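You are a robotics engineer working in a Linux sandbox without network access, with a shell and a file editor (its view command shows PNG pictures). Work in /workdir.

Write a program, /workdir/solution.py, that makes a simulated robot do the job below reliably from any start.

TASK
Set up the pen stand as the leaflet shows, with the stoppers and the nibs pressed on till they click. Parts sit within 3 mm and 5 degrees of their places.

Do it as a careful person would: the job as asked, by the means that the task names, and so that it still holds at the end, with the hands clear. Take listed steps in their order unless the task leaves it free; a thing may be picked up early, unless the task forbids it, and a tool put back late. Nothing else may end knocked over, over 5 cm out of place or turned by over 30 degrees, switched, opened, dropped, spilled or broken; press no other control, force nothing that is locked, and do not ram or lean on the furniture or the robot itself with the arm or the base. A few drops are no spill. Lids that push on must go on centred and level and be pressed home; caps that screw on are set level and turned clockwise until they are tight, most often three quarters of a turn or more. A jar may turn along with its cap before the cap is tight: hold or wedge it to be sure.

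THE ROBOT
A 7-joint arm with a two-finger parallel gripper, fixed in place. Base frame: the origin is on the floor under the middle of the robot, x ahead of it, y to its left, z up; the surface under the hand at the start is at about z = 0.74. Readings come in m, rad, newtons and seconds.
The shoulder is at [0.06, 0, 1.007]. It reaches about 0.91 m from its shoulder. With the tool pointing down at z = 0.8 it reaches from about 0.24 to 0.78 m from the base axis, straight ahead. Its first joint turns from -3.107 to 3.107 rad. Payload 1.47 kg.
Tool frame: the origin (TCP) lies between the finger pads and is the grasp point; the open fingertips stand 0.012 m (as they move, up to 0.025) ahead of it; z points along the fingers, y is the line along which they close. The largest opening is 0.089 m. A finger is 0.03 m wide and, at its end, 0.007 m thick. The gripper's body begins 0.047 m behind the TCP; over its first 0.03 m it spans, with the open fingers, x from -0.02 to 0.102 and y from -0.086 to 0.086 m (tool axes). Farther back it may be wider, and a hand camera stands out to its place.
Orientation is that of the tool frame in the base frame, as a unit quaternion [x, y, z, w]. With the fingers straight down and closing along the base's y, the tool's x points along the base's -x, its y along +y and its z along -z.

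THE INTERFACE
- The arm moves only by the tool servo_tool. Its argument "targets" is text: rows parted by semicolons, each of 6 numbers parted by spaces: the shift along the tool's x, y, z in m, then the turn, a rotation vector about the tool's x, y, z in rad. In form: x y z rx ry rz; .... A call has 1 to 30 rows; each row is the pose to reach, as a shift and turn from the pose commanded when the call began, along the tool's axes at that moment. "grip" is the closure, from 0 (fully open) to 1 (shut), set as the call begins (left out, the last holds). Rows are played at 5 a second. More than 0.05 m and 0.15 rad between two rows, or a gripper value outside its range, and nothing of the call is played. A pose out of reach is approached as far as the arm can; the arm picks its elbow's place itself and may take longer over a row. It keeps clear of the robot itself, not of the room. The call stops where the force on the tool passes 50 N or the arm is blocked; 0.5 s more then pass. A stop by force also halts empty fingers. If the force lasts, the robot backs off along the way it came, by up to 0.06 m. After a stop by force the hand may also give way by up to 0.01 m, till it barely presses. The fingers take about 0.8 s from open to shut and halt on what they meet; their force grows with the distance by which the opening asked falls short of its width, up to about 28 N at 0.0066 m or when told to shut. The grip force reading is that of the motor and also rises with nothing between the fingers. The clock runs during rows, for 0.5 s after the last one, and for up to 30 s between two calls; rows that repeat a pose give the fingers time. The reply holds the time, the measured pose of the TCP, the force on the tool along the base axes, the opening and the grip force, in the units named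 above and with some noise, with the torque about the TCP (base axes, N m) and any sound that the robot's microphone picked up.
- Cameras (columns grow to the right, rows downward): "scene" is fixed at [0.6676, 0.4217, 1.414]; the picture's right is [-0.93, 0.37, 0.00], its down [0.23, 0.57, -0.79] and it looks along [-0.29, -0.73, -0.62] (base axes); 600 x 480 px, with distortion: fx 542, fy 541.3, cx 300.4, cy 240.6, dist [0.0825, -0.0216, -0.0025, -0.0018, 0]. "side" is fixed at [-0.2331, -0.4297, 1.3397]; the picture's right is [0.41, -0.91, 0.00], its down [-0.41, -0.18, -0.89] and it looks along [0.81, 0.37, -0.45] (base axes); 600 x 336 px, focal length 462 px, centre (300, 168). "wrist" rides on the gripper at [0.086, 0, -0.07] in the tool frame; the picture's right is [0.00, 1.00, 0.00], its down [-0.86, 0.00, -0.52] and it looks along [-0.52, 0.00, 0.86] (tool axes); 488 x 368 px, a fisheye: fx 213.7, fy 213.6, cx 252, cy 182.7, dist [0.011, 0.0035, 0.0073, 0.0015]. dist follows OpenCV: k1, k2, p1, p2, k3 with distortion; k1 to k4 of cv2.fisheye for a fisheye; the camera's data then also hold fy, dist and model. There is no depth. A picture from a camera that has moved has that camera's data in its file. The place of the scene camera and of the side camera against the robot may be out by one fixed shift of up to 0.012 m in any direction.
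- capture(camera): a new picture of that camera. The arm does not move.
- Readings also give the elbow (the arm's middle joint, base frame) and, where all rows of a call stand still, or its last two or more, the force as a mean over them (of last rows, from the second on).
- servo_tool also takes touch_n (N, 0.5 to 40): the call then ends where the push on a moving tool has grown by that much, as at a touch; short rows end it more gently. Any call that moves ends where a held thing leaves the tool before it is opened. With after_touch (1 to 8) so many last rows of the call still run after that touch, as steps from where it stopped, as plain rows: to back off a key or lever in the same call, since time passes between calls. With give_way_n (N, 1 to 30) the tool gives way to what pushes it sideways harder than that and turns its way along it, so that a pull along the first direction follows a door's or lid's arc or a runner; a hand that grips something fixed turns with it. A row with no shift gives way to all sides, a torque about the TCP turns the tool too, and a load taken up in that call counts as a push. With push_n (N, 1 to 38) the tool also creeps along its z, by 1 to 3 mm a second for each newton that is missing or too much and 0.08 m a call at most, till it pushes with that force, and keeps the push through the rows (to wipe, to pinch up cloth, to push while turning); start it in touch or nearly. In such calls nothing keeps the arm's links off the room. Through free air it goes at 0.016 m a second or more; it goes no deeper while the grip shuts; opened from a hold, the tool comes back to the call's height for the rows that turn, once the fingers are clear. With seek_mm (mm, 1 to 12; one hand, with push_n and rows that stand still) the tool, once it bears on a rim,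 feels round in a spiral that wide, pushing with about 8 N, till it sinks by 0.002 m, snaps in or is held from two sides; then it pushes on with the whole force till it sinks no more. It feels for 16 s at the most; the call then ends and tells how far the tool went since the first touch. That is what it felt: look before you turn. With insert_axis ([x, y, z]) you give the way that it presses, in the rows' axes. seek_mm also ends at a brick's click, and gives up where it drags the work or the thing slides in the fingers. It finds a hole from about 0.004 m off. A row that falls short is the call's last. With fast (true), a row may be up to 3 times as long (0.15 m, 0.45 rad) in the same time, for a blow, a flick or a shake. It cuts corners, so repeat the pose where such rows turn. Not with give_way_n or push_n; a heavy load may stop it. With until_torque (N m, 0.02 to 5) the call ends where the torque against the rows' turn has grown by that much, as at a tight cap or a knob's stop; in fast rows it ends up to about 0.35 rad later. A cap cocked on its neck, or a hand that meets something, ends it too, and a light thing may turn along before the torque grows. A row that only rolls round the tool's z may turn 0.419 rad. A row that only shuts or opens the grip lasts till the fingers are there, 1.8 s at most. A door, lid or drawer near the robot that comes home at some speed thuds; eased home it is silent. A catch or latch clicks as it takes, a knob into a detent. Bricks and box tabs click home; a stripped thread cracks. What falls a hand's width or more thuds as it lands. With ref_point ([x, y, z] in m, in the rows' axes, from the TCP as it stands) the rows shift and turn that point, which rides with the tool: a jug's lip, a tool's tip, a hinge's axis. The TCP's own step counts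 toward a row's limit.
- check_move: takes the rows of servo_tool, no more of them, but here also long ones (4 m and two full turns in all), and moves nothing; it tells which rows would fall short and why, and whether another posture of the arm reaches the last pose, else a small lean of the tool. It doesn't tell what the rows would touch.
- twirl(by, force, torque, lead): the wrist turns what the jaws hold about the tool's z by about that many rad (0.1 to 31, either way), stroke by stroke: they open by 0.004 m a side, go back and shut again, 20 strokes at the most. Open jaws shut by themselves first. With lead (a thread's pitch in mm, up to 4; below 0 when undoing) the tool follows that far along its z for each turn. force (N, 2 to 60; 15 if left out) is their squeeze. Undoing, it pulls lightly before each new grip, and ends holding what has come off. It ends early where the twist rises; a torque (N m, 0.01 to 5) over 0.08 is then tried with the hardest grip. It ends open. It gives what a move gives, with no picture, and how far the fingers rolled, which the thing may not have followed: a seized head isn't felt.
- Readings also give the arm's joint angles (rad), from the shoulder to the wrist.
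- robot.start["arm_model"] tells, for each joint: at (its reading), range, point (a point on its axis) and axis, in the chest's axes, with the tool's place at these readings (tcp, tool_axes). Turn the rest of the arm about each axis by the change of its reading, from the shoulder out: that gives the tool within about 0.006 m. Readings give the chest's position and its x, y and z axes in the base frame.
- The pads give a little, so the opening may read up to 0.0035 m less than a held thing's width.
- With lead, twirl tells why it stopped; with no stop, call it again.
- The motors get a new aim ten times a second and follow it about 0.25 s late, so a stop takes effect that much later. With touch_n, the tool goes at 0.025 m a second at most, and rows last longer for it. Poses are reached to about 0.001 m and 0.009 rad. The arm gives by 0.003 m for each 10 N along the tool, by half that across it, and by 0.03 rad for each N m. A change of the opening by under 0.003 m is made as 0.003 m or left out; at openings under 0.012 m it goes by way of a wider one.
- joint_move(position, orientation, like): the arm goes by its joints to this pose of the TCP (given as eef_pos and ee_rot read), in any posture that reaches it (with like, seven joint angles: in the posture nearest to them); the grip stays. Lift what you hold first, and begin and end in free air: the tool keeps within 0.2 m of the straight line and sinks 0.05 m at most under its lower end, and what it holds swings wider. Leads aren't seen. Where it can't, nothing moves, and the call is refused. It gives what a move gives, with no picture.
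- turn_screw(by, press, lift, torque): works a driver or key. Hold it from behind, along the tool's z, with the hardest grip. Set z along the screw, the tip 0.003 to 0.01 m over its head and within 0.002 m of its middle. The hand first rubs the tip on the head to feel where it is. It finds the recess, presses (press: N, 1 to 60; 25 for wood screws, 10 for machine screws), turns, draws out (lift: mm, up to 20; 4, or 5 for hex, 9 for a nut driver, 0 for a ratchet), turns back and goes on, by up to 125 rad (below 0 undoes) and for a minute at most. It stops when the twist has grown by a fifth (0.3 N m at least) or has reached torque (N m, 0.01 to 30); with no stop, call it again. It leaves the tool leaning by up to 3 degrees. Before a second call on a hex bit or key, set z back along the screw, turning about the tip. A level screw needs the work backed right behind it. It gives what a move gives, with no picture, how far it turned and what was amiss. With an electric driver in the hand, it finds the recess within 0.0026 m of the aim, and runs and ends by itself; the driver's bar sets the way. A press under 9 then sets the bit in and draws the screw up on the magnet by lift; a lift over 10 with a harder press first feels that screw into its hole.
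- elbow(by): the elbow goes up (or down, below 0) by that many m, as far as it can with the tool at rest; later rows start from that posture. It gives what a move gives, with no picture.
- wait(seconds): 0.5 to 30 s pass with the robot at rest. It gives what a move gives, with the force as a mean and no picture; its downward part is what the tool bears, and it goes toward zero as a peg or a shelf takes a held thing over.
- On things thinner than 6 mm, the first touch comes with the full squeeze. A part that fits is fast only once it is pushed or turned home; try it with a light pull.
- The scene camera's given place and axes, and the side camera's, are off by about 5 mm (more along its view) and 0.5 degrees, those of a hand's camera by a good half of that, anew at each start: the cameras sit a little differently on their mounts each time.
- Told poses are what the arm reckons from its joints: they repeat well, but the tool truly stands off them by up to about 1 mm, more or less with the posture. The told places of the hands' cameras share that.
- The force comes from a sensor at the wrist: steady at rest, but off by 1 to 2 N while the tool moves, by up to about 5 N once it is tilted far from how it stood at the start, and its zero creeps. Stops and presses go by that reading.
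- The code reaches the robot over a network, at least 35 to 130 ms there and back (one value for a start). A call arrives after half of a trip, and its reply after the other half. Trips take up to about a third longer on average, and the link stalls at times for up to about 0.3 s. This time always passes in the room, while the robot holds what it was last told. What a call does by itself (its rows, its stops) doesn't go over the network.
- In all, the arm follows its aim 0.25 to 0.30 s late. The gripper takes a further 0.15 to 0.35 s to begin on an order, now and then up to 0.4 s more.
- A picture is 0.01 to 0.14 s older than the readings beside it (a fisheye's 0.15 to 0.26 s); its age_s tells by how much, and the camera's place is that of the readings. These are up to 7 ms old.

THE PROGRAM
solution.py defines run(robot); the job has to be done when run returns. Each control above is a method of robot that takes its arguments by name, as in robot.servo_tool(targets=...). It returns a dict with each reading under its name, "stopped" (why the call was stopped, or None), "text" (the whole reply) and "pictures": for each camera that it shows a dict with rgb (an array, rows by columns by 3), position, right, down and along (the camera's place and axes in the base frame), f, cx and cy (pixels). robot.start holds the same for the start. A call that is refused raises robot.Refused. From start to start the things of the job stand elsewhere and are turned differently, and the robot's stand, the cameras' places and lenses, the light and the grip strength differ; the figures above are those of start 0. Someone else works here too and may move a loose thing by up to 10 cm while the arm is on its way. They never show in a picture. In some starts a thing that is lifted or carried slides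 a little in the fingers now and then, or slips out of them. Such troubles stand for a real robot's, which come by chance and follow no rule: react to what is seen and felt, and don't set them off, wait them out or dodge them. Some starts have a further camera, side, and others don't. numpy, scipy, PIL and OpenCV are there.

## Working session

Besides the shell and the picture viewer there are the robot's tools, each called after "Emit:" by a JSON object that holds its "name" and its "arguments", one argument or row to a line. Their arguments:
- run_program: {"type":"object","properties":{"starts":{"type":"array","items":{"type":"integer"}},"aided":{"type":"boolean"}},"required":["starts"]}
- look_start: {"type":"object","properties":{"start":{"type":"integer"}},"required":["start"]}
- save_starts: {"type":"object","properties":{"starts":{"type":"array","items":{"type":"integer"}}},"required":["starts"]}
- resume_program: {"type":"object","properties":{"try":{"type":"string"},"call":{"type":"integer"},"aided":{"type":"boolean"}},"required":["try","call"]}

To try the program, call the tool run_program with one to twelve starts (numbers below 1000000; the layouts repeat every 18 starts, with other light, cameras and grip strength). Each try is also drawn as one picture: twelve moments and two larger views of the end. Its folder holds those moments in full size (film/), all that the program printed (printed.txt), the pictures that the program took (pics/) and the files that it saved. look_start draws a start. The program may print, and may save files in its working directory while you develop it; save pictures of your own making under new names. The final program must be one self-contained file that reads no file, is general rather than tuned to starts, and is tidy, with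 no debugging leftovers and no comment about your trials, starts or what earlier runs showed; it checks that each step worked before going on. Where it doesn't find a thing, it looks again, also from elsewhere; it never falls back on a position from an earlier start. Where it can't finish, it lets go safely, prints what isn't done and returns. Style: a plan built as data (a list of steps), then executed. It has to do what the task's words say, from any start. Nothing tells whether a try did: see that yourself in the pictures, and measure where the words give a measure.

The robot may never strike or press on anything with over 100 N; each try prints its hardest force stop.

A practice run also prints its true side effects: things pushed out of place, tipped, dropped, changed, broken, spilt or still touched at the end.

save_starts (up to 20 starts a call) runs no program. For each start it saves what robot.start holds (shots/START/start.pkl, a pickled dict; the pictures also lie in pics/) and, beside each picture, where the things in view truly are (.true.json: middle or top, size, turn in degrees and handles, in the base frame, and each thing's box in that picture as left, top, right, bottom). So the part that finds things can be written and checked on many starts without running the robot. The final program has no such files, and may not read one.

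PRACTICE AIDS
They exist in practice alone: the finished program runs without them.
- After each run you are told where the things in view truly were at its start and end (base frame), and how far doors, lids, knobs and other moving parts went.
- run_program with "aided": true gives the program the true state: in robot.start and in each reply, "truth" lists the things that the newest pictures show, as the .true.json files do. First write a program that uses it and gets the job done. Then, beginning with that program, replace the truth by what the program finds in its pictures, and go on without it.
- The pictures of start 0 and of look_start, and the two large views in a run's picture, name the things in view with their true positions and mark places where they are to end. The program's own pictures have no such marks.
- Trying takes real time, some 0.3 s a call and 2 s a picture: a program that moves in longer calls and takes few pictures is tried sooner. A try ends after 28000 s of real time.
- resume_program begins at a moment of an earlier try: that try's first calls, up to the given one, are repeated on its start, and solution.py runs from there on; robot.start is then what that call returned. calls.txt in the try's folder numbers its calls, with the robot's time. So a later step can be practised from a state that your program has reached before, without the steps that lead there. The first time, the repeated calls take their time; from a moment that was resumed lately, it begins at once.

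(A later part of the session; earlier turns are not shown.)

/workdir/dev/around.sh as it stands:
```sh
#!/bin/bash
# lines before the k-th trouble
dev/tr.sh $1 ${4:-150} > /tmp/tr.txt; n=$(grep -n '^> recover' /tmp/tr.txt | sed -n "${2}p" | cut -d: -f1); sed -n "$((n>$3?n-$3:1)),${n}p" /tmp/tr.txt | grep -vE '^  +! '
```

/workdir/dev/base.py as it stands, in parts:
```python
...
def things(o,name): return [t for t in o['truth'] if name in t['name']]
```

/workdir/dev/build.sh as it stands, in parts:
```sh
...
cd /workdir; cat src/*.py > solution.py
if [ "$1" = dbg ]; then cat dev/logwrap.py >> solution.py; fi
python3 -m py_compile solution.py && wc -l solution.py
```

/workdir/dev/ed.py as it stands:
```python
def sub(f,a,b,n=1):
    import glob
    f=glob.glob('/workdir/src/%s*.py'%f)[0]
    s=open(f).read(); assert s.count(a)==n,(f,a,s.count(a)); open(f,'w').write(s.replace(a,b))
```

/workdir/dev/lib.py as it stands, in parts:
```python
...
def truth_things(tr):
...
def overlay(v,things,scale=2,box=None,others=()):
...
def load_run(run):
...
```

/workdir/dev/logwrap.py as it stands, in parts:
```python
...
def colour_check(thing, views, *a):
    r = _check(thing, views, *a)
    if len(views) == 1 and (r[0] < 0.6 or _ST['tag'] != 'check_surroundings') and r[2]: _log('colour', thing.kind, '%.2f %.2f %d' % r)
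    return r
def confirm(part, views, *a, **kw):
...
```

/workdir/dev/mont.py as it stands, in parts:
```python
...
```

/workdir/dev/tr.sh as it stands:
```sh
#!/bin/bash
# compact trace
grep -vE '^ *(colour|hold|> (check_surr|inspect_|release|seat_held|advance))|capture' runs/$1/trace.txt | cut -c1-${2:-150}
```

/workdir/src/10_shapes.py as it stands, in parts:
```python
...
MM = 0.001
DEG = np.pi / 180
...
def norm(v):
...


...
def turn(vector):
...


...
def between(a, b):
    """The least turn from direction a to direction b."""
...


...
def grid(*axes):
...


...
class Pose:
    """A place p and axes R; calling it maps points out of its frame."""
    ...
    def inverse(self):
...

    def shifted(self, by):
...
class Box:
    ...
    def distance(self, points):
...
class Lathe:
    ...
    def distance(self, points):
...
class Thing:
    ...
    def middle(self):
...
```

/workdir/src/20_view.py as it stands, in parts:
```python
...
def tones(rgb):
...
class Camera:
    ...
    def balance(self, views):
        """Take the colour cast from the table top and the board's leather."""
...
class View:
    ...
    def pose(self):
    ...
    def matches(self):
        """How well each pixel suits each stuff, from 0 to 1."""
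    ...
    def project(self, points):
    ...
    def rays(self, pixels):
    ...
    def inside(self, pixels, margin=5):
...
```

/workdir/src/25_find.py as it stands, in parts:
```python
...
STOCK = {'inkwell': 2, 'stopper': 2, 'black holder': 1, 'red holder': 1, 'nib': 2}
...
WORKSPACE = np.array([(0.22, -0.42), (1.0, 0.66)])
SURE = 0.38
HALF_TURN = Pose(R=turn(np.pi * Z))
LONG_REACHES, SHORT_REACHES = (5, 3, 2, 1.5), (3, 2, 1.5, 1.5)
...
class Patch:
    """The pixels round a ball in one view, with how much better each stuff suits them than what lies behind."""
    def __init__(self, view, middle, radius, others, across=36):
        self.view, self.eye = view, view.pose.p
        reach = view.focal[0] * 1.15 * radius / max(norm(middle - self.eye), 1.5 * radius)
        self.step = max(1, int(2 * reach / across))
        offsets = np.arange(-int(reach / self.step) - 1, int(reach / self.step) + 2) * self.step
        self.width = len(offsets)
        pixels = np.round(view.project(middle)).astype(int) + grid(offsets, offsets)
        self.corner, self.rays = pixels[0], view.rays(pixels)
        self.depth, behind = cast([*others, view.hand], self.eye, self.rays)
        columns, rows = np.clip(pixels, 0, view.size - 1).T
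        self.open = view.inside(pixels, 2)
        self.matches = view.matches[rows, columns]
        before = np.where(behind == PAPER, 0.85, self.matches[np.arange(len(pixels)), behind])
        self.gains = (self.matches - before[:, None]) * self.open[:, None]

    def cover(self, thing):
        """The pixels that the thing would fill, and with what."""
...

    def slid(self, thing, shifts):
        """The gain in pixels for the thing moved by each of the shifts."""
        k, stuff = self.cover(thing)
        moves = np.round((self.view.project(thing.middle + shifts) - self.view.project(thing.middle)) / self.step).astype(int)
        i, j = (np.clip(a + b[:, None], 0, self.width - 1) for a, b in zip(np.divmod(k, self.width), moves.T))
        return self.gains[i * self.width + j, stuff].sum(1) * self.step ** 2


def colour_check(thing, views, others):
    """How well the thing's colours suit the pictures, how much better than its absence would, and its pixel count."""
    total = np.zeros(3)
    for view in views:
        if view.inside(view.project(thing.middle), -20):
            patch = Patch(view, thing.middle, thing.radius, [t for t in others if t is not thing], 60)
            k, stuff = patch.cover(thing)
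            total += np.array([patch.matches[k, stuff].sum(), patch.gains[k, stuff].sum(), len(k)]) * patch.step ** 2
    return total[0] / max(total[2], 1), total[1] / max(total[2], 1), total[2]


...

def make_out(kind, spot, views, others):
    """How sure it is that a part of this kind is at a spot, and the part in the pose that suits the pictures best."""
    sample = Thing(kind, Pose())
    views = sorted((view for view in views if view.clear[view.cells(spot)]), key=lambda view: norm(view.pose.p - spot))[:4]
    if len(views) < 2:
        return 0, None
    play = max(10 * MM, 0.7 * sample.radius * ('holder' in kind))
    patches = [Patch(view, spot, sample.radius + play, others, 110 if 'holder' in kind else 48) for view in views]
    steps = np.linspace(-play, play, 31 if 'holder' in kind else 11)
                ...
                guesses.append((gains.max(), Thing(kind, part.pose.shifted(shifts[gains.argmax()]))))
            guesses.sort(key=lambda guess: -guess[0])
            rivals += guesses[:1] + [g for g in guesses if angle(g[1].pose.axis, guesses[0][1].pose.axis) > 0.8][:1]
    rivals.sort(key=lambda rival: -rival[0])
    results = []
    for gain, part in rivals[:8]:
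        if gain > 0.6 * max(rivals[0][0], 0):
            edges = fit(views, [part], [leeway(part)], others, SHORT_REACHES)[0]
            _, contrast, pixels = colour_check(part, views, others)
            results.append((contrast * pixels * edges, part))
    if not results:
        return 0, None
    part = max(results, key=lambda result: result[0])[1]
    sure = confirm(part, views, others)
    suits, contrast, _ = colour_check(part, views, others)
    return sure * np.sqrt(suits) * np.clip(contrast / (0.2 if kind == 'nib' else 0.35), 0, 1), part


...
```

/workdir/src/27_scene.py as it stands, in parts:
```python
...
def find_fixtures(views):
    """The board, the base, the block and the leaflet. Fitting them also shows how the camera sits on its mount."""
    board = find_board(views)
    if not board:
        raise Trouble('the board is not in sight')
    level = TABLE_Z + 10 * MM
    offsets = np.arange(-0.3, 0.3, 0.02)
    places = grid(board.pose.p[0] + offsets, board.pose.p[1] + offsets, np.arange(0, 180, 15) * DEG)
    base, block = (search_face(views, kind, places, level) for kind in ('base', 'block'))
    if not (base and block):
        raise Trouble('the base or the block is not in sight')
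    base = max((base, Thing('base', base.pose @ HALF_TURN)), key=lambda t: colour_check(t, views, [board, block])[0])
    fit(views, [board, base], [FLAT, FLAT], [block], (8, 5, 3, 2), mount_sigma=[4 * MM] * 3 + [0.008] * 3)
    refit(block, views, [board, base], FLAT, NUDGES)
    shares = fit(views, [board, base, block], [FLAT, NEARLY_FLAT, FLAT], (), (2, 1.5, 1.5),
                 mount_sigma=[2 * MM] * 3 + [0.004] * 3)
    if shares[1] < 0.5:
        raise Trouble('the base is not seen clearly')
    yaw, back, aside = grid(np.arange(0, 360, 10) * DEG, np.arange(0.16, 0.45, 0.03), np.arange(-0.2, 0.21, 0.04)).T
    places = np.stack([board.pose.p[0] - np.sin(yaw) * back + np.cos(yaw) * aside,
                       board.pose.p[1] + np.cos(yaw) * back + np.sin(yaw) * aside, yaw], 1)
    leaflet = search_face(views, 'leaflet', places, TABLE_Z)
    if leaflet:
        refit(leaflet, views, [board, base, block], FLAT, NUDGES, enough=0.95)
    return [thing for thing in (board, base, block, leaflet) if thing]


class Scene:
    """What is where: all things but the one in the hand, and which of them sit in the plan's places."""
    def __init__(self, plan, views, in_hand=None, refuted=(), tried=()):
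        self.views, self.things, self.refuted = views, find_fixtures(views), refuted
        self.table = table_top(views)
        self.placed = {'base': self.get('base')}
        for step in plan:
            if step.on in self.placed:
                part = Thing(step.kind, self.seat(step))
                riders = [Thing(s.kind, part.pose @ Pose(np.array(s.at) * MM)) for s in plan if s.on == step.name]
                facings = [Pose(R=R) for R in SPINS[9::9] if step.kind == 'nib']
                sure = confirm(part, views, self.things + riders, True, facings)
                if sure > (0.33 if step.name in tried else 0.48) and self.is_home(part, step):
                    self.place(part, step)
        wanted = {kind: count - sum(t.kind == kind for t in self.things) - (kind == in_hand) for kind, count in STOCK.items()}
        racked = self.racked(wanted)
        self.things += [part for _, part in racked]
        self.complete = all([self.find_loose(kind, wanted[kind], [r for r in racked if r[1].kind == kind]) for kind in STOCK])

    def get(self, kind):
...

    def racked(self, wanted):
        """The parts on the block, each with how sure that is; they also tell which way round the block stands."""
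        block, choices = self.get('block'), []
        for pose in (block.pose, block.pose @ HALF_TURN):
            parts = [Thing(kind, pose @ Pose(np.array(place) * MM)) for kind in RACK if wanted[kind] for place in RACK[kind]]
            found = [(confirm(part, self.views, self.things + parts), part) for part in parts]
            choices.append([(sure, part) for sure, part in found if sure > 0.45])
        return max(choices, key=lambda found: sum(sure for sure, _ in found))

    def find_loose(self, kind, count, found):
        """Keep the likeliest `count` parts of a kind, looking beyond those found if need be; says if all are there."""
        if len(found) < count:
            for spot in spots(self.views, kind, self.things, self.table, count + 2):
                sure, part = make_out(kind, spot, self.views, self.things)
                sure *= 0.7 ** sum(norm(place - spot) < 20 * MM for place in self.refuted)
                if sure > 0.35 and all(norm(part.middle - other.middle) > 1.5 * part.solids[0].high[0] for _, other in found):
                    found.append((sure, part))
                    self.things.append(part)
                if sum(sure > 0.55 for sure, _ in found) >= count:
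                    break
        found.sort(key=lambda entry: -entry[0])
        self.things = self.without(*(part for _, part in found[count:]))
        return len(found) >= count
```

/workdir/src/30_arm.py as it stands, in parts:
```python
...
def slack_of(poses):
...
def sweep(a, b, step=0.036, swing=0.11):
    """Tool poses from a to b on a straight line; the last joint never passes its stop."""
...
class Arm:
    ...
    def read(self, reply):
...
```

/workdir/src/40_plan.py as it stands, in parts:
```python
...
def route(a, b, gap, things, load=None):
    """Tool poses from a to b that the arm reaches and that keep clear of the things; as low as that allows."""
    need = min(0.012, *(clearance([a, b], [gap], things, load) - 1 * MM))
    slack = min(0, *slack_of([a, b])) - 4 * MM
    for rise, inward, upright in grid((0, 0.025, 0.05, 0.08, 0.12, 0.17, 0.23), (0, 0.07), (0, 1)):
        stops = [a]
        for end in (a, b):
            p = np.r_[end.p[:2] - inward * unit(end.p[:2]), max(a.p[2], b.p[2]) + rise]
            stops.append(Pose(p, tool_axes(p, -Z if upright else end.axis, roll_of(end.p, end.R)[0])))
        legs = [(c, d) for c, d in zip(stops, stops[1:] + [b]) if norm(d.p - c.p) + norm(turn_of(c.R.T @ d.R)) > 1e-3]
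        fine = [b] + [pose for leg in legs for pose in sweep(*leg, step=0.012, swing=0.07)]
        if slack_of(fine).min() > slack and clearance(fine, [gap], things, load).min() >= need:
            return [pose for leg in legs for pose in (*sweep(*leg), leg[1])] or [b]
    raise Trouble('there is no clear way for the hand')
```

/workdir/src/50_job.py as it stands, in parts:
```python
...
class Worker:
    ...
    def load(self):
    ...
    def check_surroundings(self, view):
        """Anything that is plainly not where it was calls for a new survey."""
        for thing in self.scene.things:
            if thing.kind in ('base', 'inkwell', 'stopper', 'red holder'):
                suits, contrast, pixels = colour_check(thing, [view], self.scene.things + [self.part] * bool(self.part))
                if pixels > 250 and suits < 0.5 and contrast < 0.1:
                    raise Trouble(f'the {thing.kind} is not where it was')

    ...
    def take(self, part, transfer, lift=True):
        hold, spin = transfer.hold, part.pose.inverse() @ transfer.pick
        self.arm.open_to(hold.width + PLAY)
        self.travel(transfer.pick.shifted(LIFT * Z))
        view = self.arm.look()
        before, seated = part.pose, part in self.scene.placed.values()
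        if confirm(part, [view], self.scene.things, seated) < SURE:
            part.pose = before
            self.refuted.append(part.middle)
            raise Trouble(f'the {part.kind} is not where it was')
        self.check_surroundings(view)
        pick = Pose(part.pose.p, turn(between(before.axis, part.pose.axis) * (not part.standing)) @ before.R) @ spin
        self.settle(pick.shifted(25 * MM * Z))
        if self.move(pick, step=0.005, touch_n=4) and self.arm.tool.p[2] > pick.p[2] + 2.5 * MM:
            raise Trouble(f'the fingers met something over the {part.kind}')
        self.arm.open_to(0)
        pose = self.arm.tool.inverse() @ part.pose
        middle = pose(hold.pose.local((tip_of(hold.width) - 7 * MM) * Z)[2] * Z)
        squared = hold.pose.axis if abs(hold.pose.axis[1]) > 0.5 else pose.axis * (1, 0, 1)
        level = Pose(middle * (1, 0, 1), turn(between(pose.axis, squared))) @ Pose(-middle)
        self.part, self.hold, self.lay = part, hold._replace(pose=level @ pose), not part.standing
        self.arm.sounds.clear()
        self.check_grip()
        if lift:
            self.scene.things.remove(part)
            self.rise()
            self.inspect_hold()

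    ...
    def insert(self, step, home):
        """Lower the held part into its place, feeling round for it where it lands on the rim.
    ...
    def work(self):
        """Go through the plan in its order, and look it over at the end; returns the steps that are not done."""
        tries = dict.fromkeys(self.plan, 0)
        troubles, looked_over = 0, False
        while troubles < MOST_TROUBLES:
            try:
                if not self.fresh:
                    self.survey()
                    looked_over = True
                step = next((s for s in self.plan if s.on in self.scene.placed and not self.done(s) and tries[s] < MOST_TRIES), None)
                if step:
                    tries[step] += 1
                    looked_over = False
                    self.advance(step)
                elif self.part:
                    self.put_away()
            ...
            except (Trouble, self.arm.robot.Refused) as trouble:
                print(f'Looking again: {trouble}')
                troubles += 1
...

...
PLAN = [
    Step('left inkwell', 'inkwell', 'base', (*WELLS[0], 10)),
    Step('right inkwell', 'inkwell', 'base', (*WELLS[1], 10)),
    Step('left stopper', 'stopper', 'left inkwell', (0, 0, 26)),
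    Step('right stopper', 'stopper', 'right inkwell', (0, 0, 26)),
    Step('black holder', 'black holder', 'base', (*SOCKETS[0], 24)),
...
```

```bash
cd /workdir && python3 - <<'E'
import pickle,numpy as np
rows=pickle.load(open('/tmp/k3.pkl','rb'))
for r in rows:
    s=r[4]*r[5]**.5*r[9]
    if (r[1][-1]=='+' and s<0.43) or (r[1][-1]=='-' and s>0.24): print(r[:4],np.round(r[4:],2),round(s,2))
E
for s in 79 87; do grep -E "^ *(board|base|block|leaflet|inkwell|stopper|nib|black|red)" runs/020_start$s/trace.txt | head -13 | cut -c1-150; done
```

```text
(False, 'nib seat -', '017_start3', 148) [ 4.40e-01  7.10e-01 -2.10e-01  8.10e-01  7.10e-01  8.00e-01  3.94e+02] 0.29
(True, 'inkwell loose +', '018_start23', 140) [ 3.500e-01  4.900e-01 -1.000e-02  8.000e-01  7.300e-01  7.900e-01
  1.568e+04] 0.19
(True, 'inkwell loose +', '018_start23', 140) [2.50e-01 5.10e-01 3.00e-02 6.30e-01 5.60e-01 6.10e-01 1.57e+04] 0.11
(False, 'nib rack +', '018_start47', 249) [4.80e-01 7.30e-01 1.20e-01 9.80e-01 9.50e-01 9.80e-01 2.93e+02] 0.41
(True, 'nib rack +', '019_start60', 105) [0. 0. 0. 0. 0. 0. 0.] 0.0
(True, 'nib rack +', '019_start60', 105) [0.86 0.   0.   0.   0.   0.   0.  ] 0.0
(True, 'nib rack -', '019_start60', 105) [ 7.70e-01  2.70e-01 -5.00e-01  1.00e+00  1.00e+00  1.00e+00  4.35e+02] 0.4
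(True, 'stopper loose +', '019_start60', 105) [ 4.900e-01  1.500e-01 -6.800e-01  7.000e-01  6.000e-01  6.800e-01
  1.977e+03] 0.13
(True, 'stopper loose +', '019_start60', 105) [ 3.800e-01  4.000e-01 -3.000e-02  7.800e-01  6.700e-01  7.700e-01
  1.724e+03] 0.19
(True, 'stopper loose +', '019_start60', 105) [5.000e-01 5.600e-01 1.000e-02 7.800e-01 6.700e-01 7.800e-01 1.549e+03] 0.29
(True, 'stopper loose +', '019_start60', 105) [ 3.70e-01  5.10e-01 -1.30e-01  9.20e-01  8.50e-01  9.30e-01  5.07e+03] 0.25
(False, 'nib seat -', '019_start61', 235) [ 4.10e-01  7.10e-01 -2.30e-01  7.70e-01  6.50e-01  7.60e-01  3.28e+02] 0.27
(False, 'nib seat -', '020_start74', 211) [ 4.30e-01  7.00e-01 -2.60e-01  7.30e-01  6.10e-01  7.30e-01  3.27e+02] 0.26
(True, 'nib rack +', '020_start79', 3) [  0.62   0.47  -0.47   0.91   0.79   0.93 260.  ] 0.39
(False, 'nib seat -', '020_start79', 263) [ 4.70e-01  5.60e-01 -3.50e-01  7.10e-01  5.60e-01  7.00e-01  3.55e+02] 0.25
(True, 'nib rack +', '020_start79', 285) [  0.57   0.5   -0.43   0.9    0.8    0.92 259.  ] 0.38
(False, 'nib seat -', '020_start81', 171) [  0.45   0.42  -0.48   0.87   0.81   0.87 351.  ] 0.25
(True, 'stopper loose +', '020_start84', 404) [ 3.90e-01  4.50e-01 -1.10e-01  8.70e-01  8.20e-01  8.60e-01  4.09e+03] 0.22
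(True, 'stopper loose +', '020_start84', 404) [ 2.00e-01  4.10e-01 -2.10e-01  5.80e-01  5.40e-01  5.40e-01  4.15e+03] 0.07
 board@(598.7 348.4 745.0) t0.0 h98
 base@(633.1 352.9 752.9) t0.1 h-82
 block@(623.1 205.8 765.0) t0.0 h98 [err(-0.9 -0.2 -3.0) t0 y-82]
 leaflet@(868.3 423.5 871.8) t0.0 h-95
 black holder@(648.2 209.1 820.4) t0.0 h-82 [err(-0.8 0.1 0.4) t0 y98]
 red holder@(697.2 216.1 820.5) t0.0 h-82 [err(-0.8 0.1 0.5) t0 y98]
 inkwell@(749.6 484.5 762.1) t87.2 h23 [err(-0.4 -0.5 1.1) t90 y-66]
 inkwell@(761.7 307.8 761.7) t87.7 h4 [err(-0.3 -0.2 0.7) t90 y93]
 stopper@(521.8 314.5 764.0) t0.0 h0 [err(-0.2 -0.5 0.0) t0 y-76]
 stopper@(608.7 504.3 764.0) t0.0 h-0 [err(-0.3 0.3 0.0) t0 y-161]
 nib@(652.2 548.9 743.8) t89.9 h-171 [err(53.2 346.9 -55.2) t0 y-82]
 nib@(629.0 545.2 744.7) t75.5 h35 [err(30.0 343.2 -54.3) t0 y-82]
 board@(598.8 348.4 745.0) t0.0 h98
 board@(560.1 222.3 745.0) t0.0 h87
 base@(594.9 220.5 752.8) t0.0 h-93
 block@(557.3 77.3 765.0) t0.0 h87 [err(0.3 -0.7 -3.0) t0 y-93]
 leaflet@(837.8 229.8 871.8) t0.0 h-92
 black holder@(582.2 76.4 820.6) t0.0 h-93 [err(0.2 -0.6 0.6) t0 y87]
 red holder@(632.3 73.4 820.5) t0.0 h-93 [err(0.3 -0.6 0.5) t0 y87]
 inkwell@(688.8 344.9 766.3) t0.0 h0 [err(-0.2 -0.1 0.3) t0 y121]
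 inkwell@(386.7 201.0 761.9) t89.8 h177 [err(0.7 -1.0 0.9) t90 y-93]
 stopper@(495.2 242.8 764.0) t0.0 h0 [err(0.2 -1.2 0.0) t0 y-29]
 stopper@(456.2 338.9 763.9) t0.0 h-0 [err(-0.8 -1.1 -0.1) t0 y-177]
 nib@(654.3 408.5 747.2) t81.7 h178 [err(122.3 329.5 -51.8) t0 y-93]
 nib@(577.7 412.5 747.5) t81.6 h179 [err(45.7 333.5 -51.5) t0 y-93]
 board@(560.3 222.7 745.0) t0.0 h87
```

```bash
cd /workdir && cat > dev/k5.py <<'E'
from lib import *
ims=[]
for run,P in (('020_start79',[(569,537,745),(652,549,744),(629,545,745)]),('020_start87',[(680,408,745),(654,408,747),(578,412,747)])):
    V=load_run(run); row=[]
    for c in V.log[1:5]:
        v=V[c['n']]; im=v.rgb[...,::-1].astype(np.uint8).copy()
        for q in v.project(np.array(P)*MM): cv2.circle(im,tuple(q.astype(int)),10,(255,0,255),1)
        row.append(im)
    ims.append(np.hstack(row))
cv2.imwrite('/tmp/a.png',np.vstack(ims))
E
python3 dev/k5.py
```

```text
(no output)
```

View /tmp/a.png

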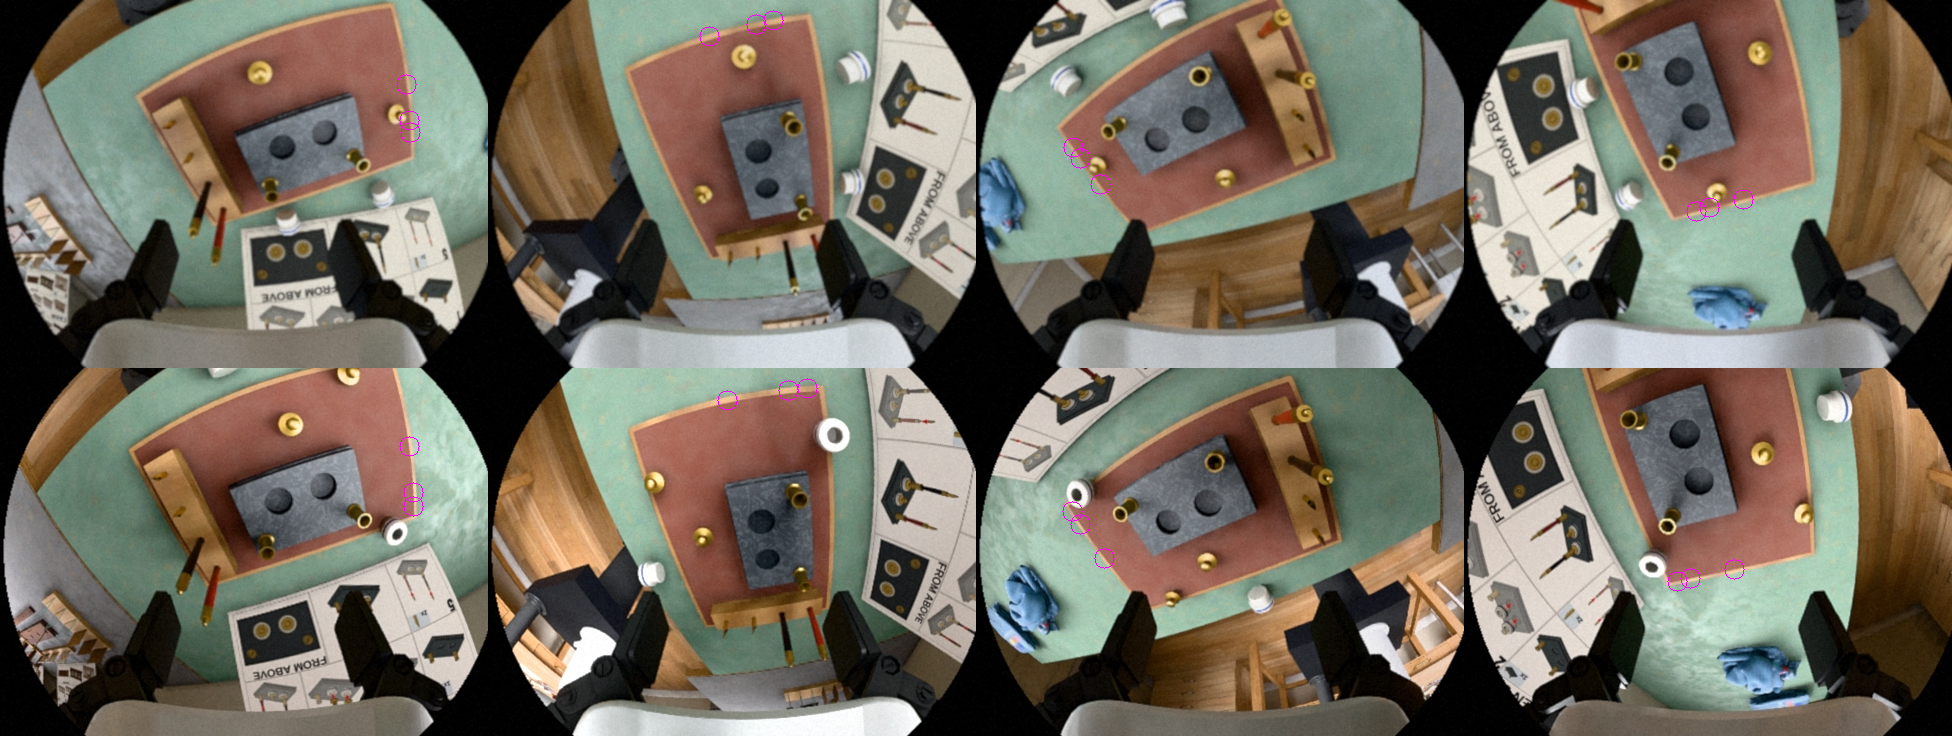

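```bash
cd /workdir && grep -E "held thing left|crash|thud" runs/01[7-9]_*/trace.txt runs/020_*/trace.txt | cut -c1-220; for r in runs/01[7-9]_* runs/020_*; do echo -n "$r: "; sort $r/printed.txt | uniq -c | sed 's/Looking again: //' | awk '{$1=$1};1' | tr '\n' ';' | cut -c1-260; echo; done
```

```text
runs/018_start45/trace.txt:   #251 t354 r1 grip=0.775 (717.3 75.1 919.5) lean24 j(-0.1 0.6 1.2 1.4) F(0.8 -0.2 0.6) gap20.5 gf0  ['heard: thud']
runs/018_start47/trace.txt: #280 t488 r9  (515.2 161.4 964.6) lean0 j(-0.7 0.0 1.1 -2.4) F(0.3 0.8 -0.2) gap8.0 gf28  ['heard: thud']
runs/019_start55/trace.txt:   #348 t561 r1 grip=0.775 (620.2 242.4 912.9) lean84 j(-0.3 -1.1 1.7 -0.9) F(-0.2 0.7 0.0) gap19.8 gf0  ['heard: thud']
runs/020_start79/trace.txt:   #166 t290 r11  (608.6 451.6 871.3) lean12 j(-0.2 0.2 0.9 -0.1) F(-0.5 0.5 -0.2) gap0.0 gf22 stopped in row 5: the held thing left the tool; the commanded pose is  
runs/020_start85/trace.txt:   #38 t79 r14  (339.2 254.2 844.9) lean0 j(0.2 0.0 0.7 -0.2) F(0.1 -0.1 -0.2) gap21.6 gf2 stopped in row 6: the held thing left the tool; the commanded pose is  
runs/020_start85/trace.txt: #39 t80 r6  (339.1 254.1 890.5) lean0 j(0.2 0.1 0.8 -0.2) F(0.2 0.3 -0.1) gap0.0 gf20  ['heard: crash']
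runs/017_start0: 1 The pen stand is set up.;

runs/017_start3: 1 The pen stand is set up.;

runs/018_start23: 1 the inkwell does not go into its place;1 the red holder is not where it was;1 The pen stand is set up.;

runs/018_start26: 1 the stopper is not where it was;1 The pen stand is set up.;

runs/018_start45: 10 no nib can be reached;1 the left nib is not seen in its place;1 Not done: right nib;

runs/018_start47: 1 the nib is not where it was;1 the nib met something over its place;8 there is no place to put the nib down;1 Not done: black holder, left nib;

runs/018_start49: 14 there is no clear way for the hand;1 Not done: right stopper, black holder, red holder, left nib, right nib;

runs/018_start51: 1 The pen stand is set up.;

runs/019_start55: 4 no nib can be reached;1 the nib is no longer between the fingers;1 the nib is not where it was;1 Not done: right nib;

runs/019_start56: 1 the inkwell did not stay as it was put down;1 The pen stand is set up.;

runs/019_start58: 1 the stopper is not where it was;1 The pen stand is set up.;

runs/019_start60: 3 no black holder is in sight;1 the black holder is not seen in its place;1 the stopper does not go into its place;9 the stopper has come down beside its place;1 Not done: left stopper, black holder, red holder, left nib, right nib;

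runs/019_start61: 1 the stopper is not where it was;1 The pen stand is set up.;

runs/019_start65: 1 The pen stand is set up.;

runs/019_start70: 1 The pen stand is set up.;

runs/019_start71: 1 The pen stand is set up.;

runs/020_start73: 14 no nib is in sight;1 Not done: left nib, right nib;

runs/020_start74: 13 no nib is in sight;1 the inkwell did not stay as it was put down;1 Not done: left nib, right nib;

runs/020_start78: 3 no nib can be reached;1 no nib is in sight;1 the arm stopped: it fell short of its aim;1 The pen stand is set up.;

runs/020_start79: 12 no nib can be reached;1 the stopper is no longer between the fingers;1 the stopper is not where it was;1 Not done: left nib, right nib;

runs/020_start80: 1 the inkwell is not where it was;1 The pen stand is set up.;

runs/020_start81: 14 no nib is in sight;1 Not done: left nib, right nib;

runs/020_start84: 1 the left inkwell is not seen in its place;9 the left inkwell is not where it was;4 the right inkwell is not where it was;1 Not done: left stopper, right stopper, black holder, red holder, left nib, right nib;

runs/020_start85: 8 no inkwell is in sight;1 the inkwell is no longer between the fingers;1 Not done: right inkwell, right stopper;

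runs/020_start86: 1 The pen stand is set up.;

runs/020_start87: 13 no nib can be reached;1 Not done: right nib;
```

```bash
cd /workdir && dev/tr.sh 020_start78 170 | grep -B14 -A6 "fell short" | head -50; dev/around.sh 020_start74 1 24 170;  dev/tr.sh 020_start74 170 | grep -A45 "did not stay" | grep -E "inkwell@" | head
```

```text
   refit 0.80 moved(-0.4 0.2 -0.0) stopper@(638.9 -91.7 799.7) t0.0 h-3 [err(-0.1 0.3 -0.3) t0 y68]
   confirm 0.80 
 > choose right stopper cpu191
  = stopper@(782.3 -51.2 756.6) t62.6 h-57 [err(-0.7 -0.2 0.6) t55 y135] T(cost 13.8 pick (790.5 -69.7 776.9)t161 place (491.0 -32.2 790.9)t126 goal (495.0 -40.8 749.9)t0
 > take stopper@(782.3 -51.2 756.6) t62.6 h-57 [err(-0.7 -0.2 0.6) t55 y135] T(cost 13.8 pick (790.5 -69.7 776.9)t161 place (491.0 -32.2 790.9)t126 goal (495.0 -40.8 749.
  #103 t165 r1 grip=0.699 (637.1 -93.1 865.0) lean0 j(0.1 -0.0 1.0 0.0) F(0.0 0.2 -0.3) gap27.2 gf0  
  #104 t172 r30  (790.0 -70.0 842.8) lean19 j(0.6 -0.2 1.2 -2.5) F(0.3 1.0 -0.8) gap27.2 gf0  
  #105 t173 r3  (791.4 -69.4 823.1) lean19 j(0.6 -0.2 1.2 -2.4) F(0.5 0.5 -0.1) gap27.2 gf0  
  refit 0.68 moved(-1.1 -0.4 -0.1) stopper@(782.4 -50.5 756.7) t61.6 h-49 [err(-0.6 0.5 0.7) t55 y135]
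  confirm 0.67 
  #107 t176 r3  (791.2 -67.8 801.1) lean16 j(0.5 -0.2 1.3 -2.6) F(0.3 0.3 -0.2) gap27.2 gf0  
  #108 t177 r2  (791.2 -68.1 801.1) lean16 j(0.5 -0.2 1.3 -2.6) F(0.5 0.4 -0.4) gap27.2 gf0  
  #109 t178 r2  (791.1 -66.7 802.8) lean16 j(0.5 -0.2 1.4 -2.6) F(0.2 0.4 -0.3) gap27.2 gf0  
  #110 t179 r7 touch_n=4 (791.1 -66.8 803.0) lean16 j(0.5 -0.2 1.4 -2.6) F(0.0 0.2 -0.3) gap27.2 gf0  
  !  the arm stopped: it fell short of its aim
 !  the arm stopped: it fell short of its aim
> recover  cpu203
 #111 t180 r2  (790.3 -67.1 811.7) lean16 j(0.5 -0.2 1.4 -2.6) F(0.1 0.7 -0.2) gap27.2 gf0  
> survey  cpu204
 #112 t186 r25  (451.0 99.5 1070.9) lean0 j(0.5 0.2 1.4 -2.8) F(0.1 0.7 0.0) gap27.2 gf0  
 #113 t187 relbow by=0.2 (450.9 99.5 1071.0) lean0 j(0.5 0.2 1.4 -2.8) F(0.2 0.6 0.2) gap27.2 gf0  
 #115 t189 r1 grip=0 (450.9 99.5 1070.9) lean0 j(0.5 0.2 1.4 -2.8) F(0.2 0.5 0.1) gap88.4 gf0  
  = inkwell@(772.4 442.2 761.0) t88.3 h-7 [err(-0.6 0.2 1.0) t90 y85] T(cost 13.8 pick (769.5 438.2 777.0)t145 place (490.4 63.0 775.8)t136 goal (482.6 69.4 756.2)t76 w41
 > take inkwell@(772.4 442.2 761.0) t88.3 h-7 [err(-0.6 0.2 1.0) t90 y85] T(cost 13.8 pick (769.5 438.2 777.0)t145 place (490.4 63.0 775.8)t136 goal (482.6 69.4 756.2)t76
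  #45 t113 r1 grip=0.397 (615.6 342.8 847.5) lean12 j(-0.0 0.0 0.7 -0.0) F(-0.3 -0.1 -0.3) gap53.2 gf0  
  #46 t120 r30  (769.0 438.0 821.5) lean35 j(0.2 -0.6 0.6 -2.1) F(-0.3 -0.5 0.1) gap53.2 gf0  
  #47 t120 r1  (770.0 438.9 822.6) lean35 j(0.2 -0.6 0.6 -2.1) F(-0.5 -0.4 0.1) gap53.2 gf0  
  refit 0.70 moved(-1.2 0.1 -0.3) inkwell@(771.2 442.0 761.0) t87.2 h-8 [err(-1.8 0.0 1.0) t90 y85]
  confirm 0.67 
  #49 t122 r3  (767.9 438.4 801.6) lean36 j(0.2 -0.6 0.6 -2.0) F(-0.2 -0.2 -0.5) gap53.2 gf0  
  #50 t124 r6 touch_n=4 (767.2 437.4 777.1) lean36 j(0.2 -0.6 0.5 -2.0) F(-0.2 -0.4 0.1) gap53.2 gf0  
  #51 t126 r1 grip=1 (767.2 437.5 777.2) lean36 j(0.2 -0.6 0.5 -2.0) F(0.1 -0.5 0.0) gap42.0 gf27  
  #52 t128 r6  (767.8 436.8 821.2) lean36 j(0.2 -0.6 0.6 -2.0) F(0.0 -0.1 -0.5) gap42.0 gf28  
   refit 0.78 moved(-0.5 -0.8 2.9) inkwell@(771.3 440.5 805.7) t94.5 h-6 [err(-1.7 -0.5 0.7) t90 y84]
 > set_down (482.6 69.4 756.2)t76 (490.4 63.0 775.8)t136 cpu156
  #54 t134 r27  (489.0 64.9 820.3) lean52 j(-0.2 -1.6 0.8 -0.6) F(-0.2 -0.2 -0.5) gap42.0 gf28  
   refit 0.77 moved(0.1 0.2 -0.4) inkwell@(495.2 59.9 805.6) t76.1 h-39 [err(-0.8 1.9 0.6) t72 y62]
  #56 t136 r3  (488.1 64.6 796.6) lean51 j(-0.3 -1.7 0.7 -0.5) F(0.0 -0.1 -0.3) gap42.0 gf28  
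  #57 t138 r11 touch_n=3 (489.3 64.3 775.4) lean51 j(-0.3 -1.7 0.7 -0.4) F(-0.4 -0.3 -0.4) gap42.0 gf28 stopped in row 10: the force on the tool changed by as much as was
   #58 t139 r1 grip=0.397 (489.3 63.9 775.4) lean52 j(-0.3 -1.7 0.7 -0.4) F(-0.1 -0.5 -0.1) gap54.0 gf0  
   #59 t141 r6  (489.0 64.3 820.5) lean51 j(-0.3 -1.6 0.7 -0.6) F(-0.1 -0.1 -0.2) gap54.0 gf0  
   = inkwell@(495.6 59.5 760.6) t76.3 h-39 [err(-0.4 1.5 -44.4) t72 y62]
  refit 0.37 moved(4.4 -4.1 4.8) inkwell@(499.8 54.4 760.8) t90.4 h-42 [err(5.8 -0.6 0.8) t75 y62]
  confirm 0.36 
 !  the inkwell did not stay as it was put down
> recover  cpu172
 confirm 0.64 e0.67 inkwell@(619.9 344.8 776.2) t0.1 h-89 [err(0.9 -0.2 0.2) t0 y71]
 confirm 0.00 e0.29 inkwell@(622.1 284.3 776.2) t0.1 h-89 [err(3.1 -60.7 0.2) t0 y71]
 confirm 0.81 e0.86 inkwell@(494.7 54.1 760.7) t75.4 h-42 [err(0.7 -0.9 0.7) t75 y62]
 confirm 0.70 e0.74 inkwell@(619.9 345.3 776.2) t0.1 h-89 [err(0.9 0.3 0.2) t0 y71]
 confirm 0.00 e0.31 inkwell@(623.0 285.0 776.0) t0.1 h-89 [err(4.0 -60.0 -0.0) t0 y71]
```

```bash
cd /workdir && python3 - <<'E'
import sys; sys.path.insert(0,'dev')
from ed import sub
sub('25','''        self.corner, self.rays = pixels[0], view.rays(pixels)
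''','''        self.rays = view.rays(pixels)
''')
sub('25','''        self.matches = view.matches[rows, columns]
''','''        self.rgb, self.matches = view.rgb[rows, columns].reshape(self.width, -1, 3), view.matches[rows, columns]
''')
sub('25','''    def slid(self, thing, shifts):''','''    def novelty(self, k):
        """For these pixels: how much they differ from their surroundings, from 0 to 1."""
        mask = np.isin(np.arange(self.width ** 2), k).reshape(self.width, -1).astype(np.uint8)
        mask = cv2.dilate(mask, np.ones((3, 3)), iterations=1 + (self.step == 1))
        filled = cv2.inpaint(self.rgb.astype(np.uint8), mask, 2, cv2.INPAINT_TELEA).astype(np.float32)
        return np.clip(norm((tones(filled) - tones(self.rgb)) / (0.1, 0.2, 0.3)).ravel()[k] - 0.5, 0, 1)

    def slid(self, thing, shifts):''')
sub('25','''    """How well the thing's colours suit the pictures, how much better than its absence would, and its pixel count."""
    total = np.zeros(3)
    for view in views:
        if view.inside(view.project(thing.middle), -20):
            patch = Patch(view, thing.middle, thing.radius, [t for t in others if t is not thing], 60)
            k, stuff = patch.cover(thing)
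            total += np.array([patch.matches[k, stuff].sum(), patch.gains[k, stuff].sum(), len(k)]) * patch.step ** 2
    return total[0] / max(total[2], 1), total[1] / max(total[2], 1), total[2]
''','''    """What the pixels that the thing would fill say about it."""
    total, count = np.zeros(3), 0
    for view in views:
        if view.inside(view.project(thing.middle), -20):
            patch = Patch(view, thing.middle, 1.1 * thing.radius, [t for t in others if t is not thing], 60)
            k, stuff = patch.cover(thing)
            total += np.sum([patch.matches[k, stuff], patch.gains[k, stuff], patch.novelty(k)], 1) * patch.step ** 2
            count += len(k) * patch.step ** 2
    return Colours(*total / max(count, 1), count)
''')
sub('25','''SURE = 0.38
''','''SURE = 0.34
# How well a thing's colours suit its pixels, how much better than what lies behind it,
# how much these pixels stand out from those round them, and how many they are.
Colours = namedtuple('Colours', 'suits contrast novelty pixels')
''')
sub('25','''            _, contrast, pixels = colour_check(part, views, others)
            results.append((contrast * pixels * edges, part))
''','''            colours = colour_check(part, views, others)
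            results.append((colours.contrast * colours.pixels * edges * apartness(part, others), part))
''')
sub('25','''    sure = confirm(part, views, others)
    suits, contrast, _ = colour_check(part, views, others)
    return sure * np.sqrt(suits) * np.clip(contrast / (0.2 if kind == 'nib' else 0.35), 0, 1), part
''','''    sure = confirm(part, views, others) * apartness(part, others)
    colours = colour_check(part, views, others)
    return sure * np.sqrt(colours.suits) * np.clip(colours.contrast / (0.2 if kind == 'nib' else 0.35), 0, 1), part
''')
sub('25','''    suits, contrast, _ = colour_check(part, views, others)
    return edges * np.sqrt(suits) * np.clip(1 + 2 * contrast, 0, 1)
''','''    colours = colour_check(part, views, others)
    return edges * np.sqrt(colours.suits) * colours.novelty * np.clip(1 + seated * colours.contrast, 0, 1)
''')
sub('25','''def make_out(''','''def apartness(part, others):
    """1 for a part that lies clear of the fixtures, down to 0 for one that would be sunk in one of them."""
    skin = part.pose(part.solids[0].skin(3 * MM))
    sunk = np.any([t.distance(skin) < -2 * MM for t in others if t.kind in ('board', 'base', 'block')], 0)
    return np.clip(1.2 - 6 * sunk.mean(), 0, 1)


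def make_out(''')
sub('27','colour_check(t, views, [board, block])[0]','colour_check(t, views, [board, block]).suits')
sub('27','''            found = [(confirm(part, self.views, self.things + parts), part) for part in parts]
            choices.append([(sure, part) for sure, part in found if sure > 0.45])
''','''            found = [(confirm(part, self.views, self.things + parts) * self.trust(part), part) for part in parts]
            choices.append([(sure, part) for sure, part in found if sure > 0.3])
''')
sub('27','''    def racked(self''','''    def trust(self, part):
        """Less than 1 where a close look has already failed to find a part."""
        return 0.75 ** sum(norm(place - part.middle) < 20 * MM for place in self.refuted)

    def racked(self''')
sub('27','''                sure *= 0.7 ** sum(norm(place - spot) < 20 * MM for place in self.refuted)
                if sure > 0.35 and''','''                sure = sure and sure * self.trust(part)
                if sure > 0.32 and''')
sub('27','(0.33 if step.name in tried else 0.48)','(0.27 if step.name in tried else 0.42)')
sub('50','''                suits, contrast, pixels = colour_check(''','''                suits, contrast, _, pixels = colour_check(''')
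sub('50','''        before, seated = part.pose, part in self.scene.placed.values()
''','''        before, middle, seated = part.pose, part.middle, part in self.scene.placed.values()
''')
sub('50','''        pick = Pose(part.pose.p, turn(between(before.axis, part.pose.axis) * (not part.standing)) @ before.R) @ spin
''','''        swing = between(before.axis, part.pose.axis) * (not part.standing)
        picks = [Pose(part.middle, turn(share * swing)) @ transfer.pick.shifted(-middle) for share in (1, 0.6, 0.3, 0)]
        pick = picks[np.argmax(np.minimum(slack_of(picks), 0))]
''')
sub('50','''        hold, spin = transfer.hold, part.pose.inverse() @ transfer.pick
''','''        hold = transfer.hold
''')
sub('40','''    """Tool poses from a to b that the arm reaches and that keep clear of the things; as low as that allows."""
''','''    """Tool poses from a to b that the arm reaches and that keep clear of the things.

    The way is as low and as straight as that allows, and a load is carried at half the pace.
    """
    pace = 0.036 if load is None else 0.018
''')
sub('40','''    for rise, inward, upright in grid((0, 0.025, 0.05, 0.08, 0.12, 0.17, 0.23), (0, 0.07), (0, 1)):
''','''    detours = grid((0, 0.012, 0.025, 0.05, 0.08, 0.12, 0.17, 0.23), (0, 0.07), (0, 1))
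    for rise, inward, upright in sorted(detours, key=lambda detour: detour @ (1, 1.2, 0.03)):
''')
sub('40','(*sweep(*leg), leg[1])','(*sweep(*leg, step=pace), leg[1])')
s=open('dev/logwrap.py').read().replace("'%.2f %.2f %d' % r","'%.2f %.2f %.2f %d' % r").replace("and r[2]:","and r[3]:"); open('dev/logwrap.py','w').write(s)
E
cat > dev/k6.py <<'E'
# regression: Scene() on logged surveys against truth
from lib import *
import itertools,time
def job(a):
    run,g=a
    V=load_run(run); V.cam.balance([V[g[0]]]); t0=time.time()
    if g[0]<6: V.cam.mount=Pose()
    out=''
    for n in (5,9):
        views=[V[k] for k in g[:n]]
        try: S=Scene(PLAN,views)
        except Trouble as e: S=None; out+=' '+str(e)
        if S and S.complete or len(g)<=n: break
    if not S: return f'{run} #{g[0]} FAIL {out}'
    tr={(t['name'],tuple(np.round(t['centre'],2))):t for v in views for t in v.truth or []}
    T=[t for t in truth_things(tr.values()) if t.kind in STOCK]
    mine=[t for t in S.things if t.kind in STOCK]
    for t in T:
        c=np.array(t.truth['centre']); m=[u for u in mine if u.kind==t.kind and norm(u.middle-c)<.008]
        if not m: out+=' MISS %s%s t%d'%(t.kind,c,t.truth['tilt'])
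        elif norm(m[0].middle-c)>.004 or abs(m[0].pose.tilt/DEG-t.truth['tilt'])>10: out+=' OFF %s%s t%d/%d'%(t.kind,((m[0].middle-c)*1000).round(1),m[0].pose.tilt/DEG,t.truth['tilt'])
    for u in mine:
        if T and not any(u.kind==t.kind and norm(u.middle-t.truth['centre'])<.008 for t in T): out+=' FALSE %s%s'%(u.kind,u.middle.round(3))
    return f'{run} #{g[0]} v{len(views)} placed{len(S.placed)-1} {"" if S.complete else "INCOMPLETE"} {time.time()-t0:.0f}s'+out
if __name__=='__main__':
    from multiprocessing import Pool
    jobs=[]
    for pat in sys.argv[1:]:
      for r in sorted(glob.glob(f'runs/{pat}*/shots.pkl')):
        run=r.split('/')[1]; V=load_run(run); G=[[c['n'] for c in g] for tag,g in itertools.groupby(V.log,key=lambda c:c['tag']) if tag=='survey']
        G=[g for g in G if len(g)>=5]
        jobs+=[(run,g[:9]) for g in G[:2]+G[2:][-1:]]
    n=0
    for l in Pool(2).imap(job,jobs):
        n+=1
        if any(w in l for w in('MISS','OFF','FALSE','FAIL','INCOM')): print(l,flush=True)
    print(n,'surveys')
E
export OMP_NUM_THREADS=1 OPENBLAS_NUM_THREADS=1; time python3 dev/k6.py 017 018 019 020
```

```text
018_start23 #140 v5 placed1 INCOMPLETE 15s MISS inkwell[0.452 0.098 1.044] t2 MISS inkwell[0.607 0.132 0.941] t2 MISS inkwell[0.608 0.253 0.94 ] t2
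018_start45 #305 v5 placed7  7s OFF nib[0.7 4.2 0.4] t88/90
018_start47 #521 v9 placed6 INCOMPLETE 50s MISS nib[0.284 0.244 0.744] t95
019_start55 #357 v5 placed7  8s OFF nib[ 0.9 -0.2 -0.1] t75/90
019_start60 #105 v5 placed2  31s MISS black holder[ 0.492 -0.198  0.82 ] t0 MISS red holder[ 0.529 -0.232  0.82 ] t0 OFF stopper[ 2.5  0.8 -3.3] t56/58 MISS nib[ 0.419 -0.13   0.799] t0 MISS stopper[ 0.626 -0.089  0.861] t2 MISS nib[ 0.455 -0.164  0.799] t0 MISS stopper[ 0.624 -0.089  0.877] t3 MISS stopper[ 0.623 -0.09   0.886] t3 MISS stopper[ 0.622 -0.09   0.901] t3 FALSE stopper[ 0.537 -0.073  0.766] FALSE black holder[ 0.374 -0.249  0.744] FALSE red holder[ 0.428 -0.311  0.744] FALSE nib[ 0.329 -0.379  0.743] FALSE nib[ 0.346 -0.366  0.744]
019_start60 #621 v9 placed2 INCOMPLETE 83s MISS black holder[ 0.611 -0.142  0.838] t0 MISS inkwell[ 0.639 -0.092  0.776] t0
019_start61 #175 v5 placed2  13s MISS inkwell[0.622 0.321 0.776] t0 FALSE inkwell[0.622 0.322 0.79 ]
020_start79 #172 v8 placed2 INCOMPLETE 26s MISS inkwell[0.623 0.321 0.776] t0 MISS nib[0.565 0.211 0.784] t90 FALSE inkwell[0.623 0.321 0.79 ]
020_start79 #285 v9 placed6 INCOMPLETE 20s MISS nib[0.564 0.211 0.784] t90
020_start84 #404 v9 placed2 INCOMPLETE 20s MISS stopper[0.449 0.1   1.046] t0 MISS stopper[0.603 0.16  0.941] t0 MISS stopper[0.603 0.279 0.941] t0 MISS stopper[0.503 0.05  0.94 ] t0 MISS stopper[0.683 0.069 0.941] t0 MISS stopper[0.638 0.347 0.941] t0 MISS stopper[0.502 0.389 0.941] t0
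020_start85 #42 v9 placed1 INCOMPLETE 26s MISS inkwell[ -8.197  -0.069 -59.996] t77
020_start85 #392 v9 placed6 INCOMPLETE 25s MISS inkwell[ -8.197  -0.069 -59.996] t77
020_start87 #178 v9 placed6 INCOMPLETE 23s MISS nib[0.5   0.096 0.784] t90
020_start87 #262 v9 placed7 INCOMPLETE 21s MISS nib[0.5   0.096 0.784] t90
67 surveys
real	7m18.321s
user	14m12.585s
sys	0m6.392s
```

```bash
cd /workdir && cat > dev/k7.py <<'E'
from lib import *
import lib,itertools
run,n0=sys.argv[1],int(sys.argv[2]); N=int(sys.argv[3]) if len(sys.argv)>3 else 5
V=load_run(run); g=[c['n'] for c in V.log if c['n']>=n0][:N]; V.cam.balance([V[g[0]]]); views=[V[k] for k in g]
_c=lib.confirm; _r=lib.refit; E=[0]
def r(*a,**k): E[0]=_r(*a,**k); return E[0]
def c(part,views,others,*a,**k):
    s=_c(part,views,others,*a,**k); print(part.kind,part.middle.round(4),'t%.0f'%(part.pose.tilt/DEG),'%.2f e%.2f'%(s,E[0]),np.round(colour_check(part,views,others),2)); return s
lib.confirm=c; lib.refit=r
S=Scene(PLAN,views)
P=np.array([float(x) for x in sys.argv[4].split(',')]) if len(sys.argv)>4 else S.get('base').middle
cv2.imwrite('/tmp/a.png',np.hstack([overlay(v,[t for t in S.things if t.kind in STOCK],3,(P,55),S.things) for v in views[1:6]]))
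E
python3 dev/k7.py 019_start61 175 5 .622,.321,.79 | head -12; python3 dev/k7.py 020_start79 172 5 .622,.321,.79 | head -9
```

```text
inkwell [0.6134 0.3814 0.7765] t0 0.44 e0.60 [   0.88    0.47    0.78 1991.  ]
inkwell [0.6221 0.3219 0.7764] t0 0.38 e0.58 [   0.92    0.45    0.69 1991.  ]
stopper [0.6132 0.3814 0.8   ] t0 0.51 e0.57 [   0.96    0.75    0.91 1774.  ]
black holder [0.6541 0.4206 0.8385] t0 0.00 e0.22 [   0.1    -0.82    0.36 2224.  ]
red holder [0.6708 0.2941 0.8384] t1 0.01 e0.28 [   0.11   -0.75    0.43 1763.  ]
nib [0.6983 0.2166 0.799 ] t0 0.28 e0.65 [  0.19   0.07   0.99 286.  ]
nib [0.6485 0.209  0.799 ] t0 0.53 e0.72 [  0.55  -0.14   1.   236.  ]
black holder [0.5994 0.2016 0.8205] t0 0.04 e0.31 [   0.09   -0.86    0.44 1543.  ]
red holder [0.55   0.1942 0.8205] t0 0.01 e0.21 [   0.03   -0.93    0.32 1577.  ]
nib [0.5493 0.1953 0.799 ] t0 0.54 e0.70 [  0.63  -0.29   0.97 255.  ]
nib [0.5988 0.202  0.799 ] t0 0.56 e0.71 [  0.64  -0.26   0.97 244.  ]
black holder [0.6482 0.2089 0.8204] t0 0.53 e0.61 [   0.77    0.33    1.   1422.  ]
inkwell [0.6141 0.3801 0.7765] t0 0.48 e0.61 [   0.88    0.46    0.84 2085.  ]
inkwell [0.6224 0.3215 0.7765] t0 0.41 e0.64 [   0.9     0.48    0.68 2087.  ]
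stopper [0.6142 0.3803 0.8   ] t0 0.58 e0.61 [   0.98    0.78    0.95 1861.  ]
black holder [0.6542 0.4201 0.8385] t0 0.00 e0.21 [   0.1    -0.81    0.33 2452.  ]
red holder [0.6713 0.2938 0.8384] t0 0.01 e0.24 [   0.09   -0.78    0.4  1919.  ]
nib [0.699  0.2164 0.799 ] t0 0.11 e0.60 [  0.04  -0.03   1.   328.  ]
nib [0.6484 0.2088 0.799 ] t0 0.44 e0.68 [  0.42  -0.29   1.   254.  ]
black holder [0.6001 0.2017 0.8205] t0 0.03 e0.30 [   0.07   -0.89    0.42 1639.  ]
red holder [0.5499 0.1938 0.8205] t0 0.00 e0.22 [   0.02   -0.94    0.15 1662.  ]
```

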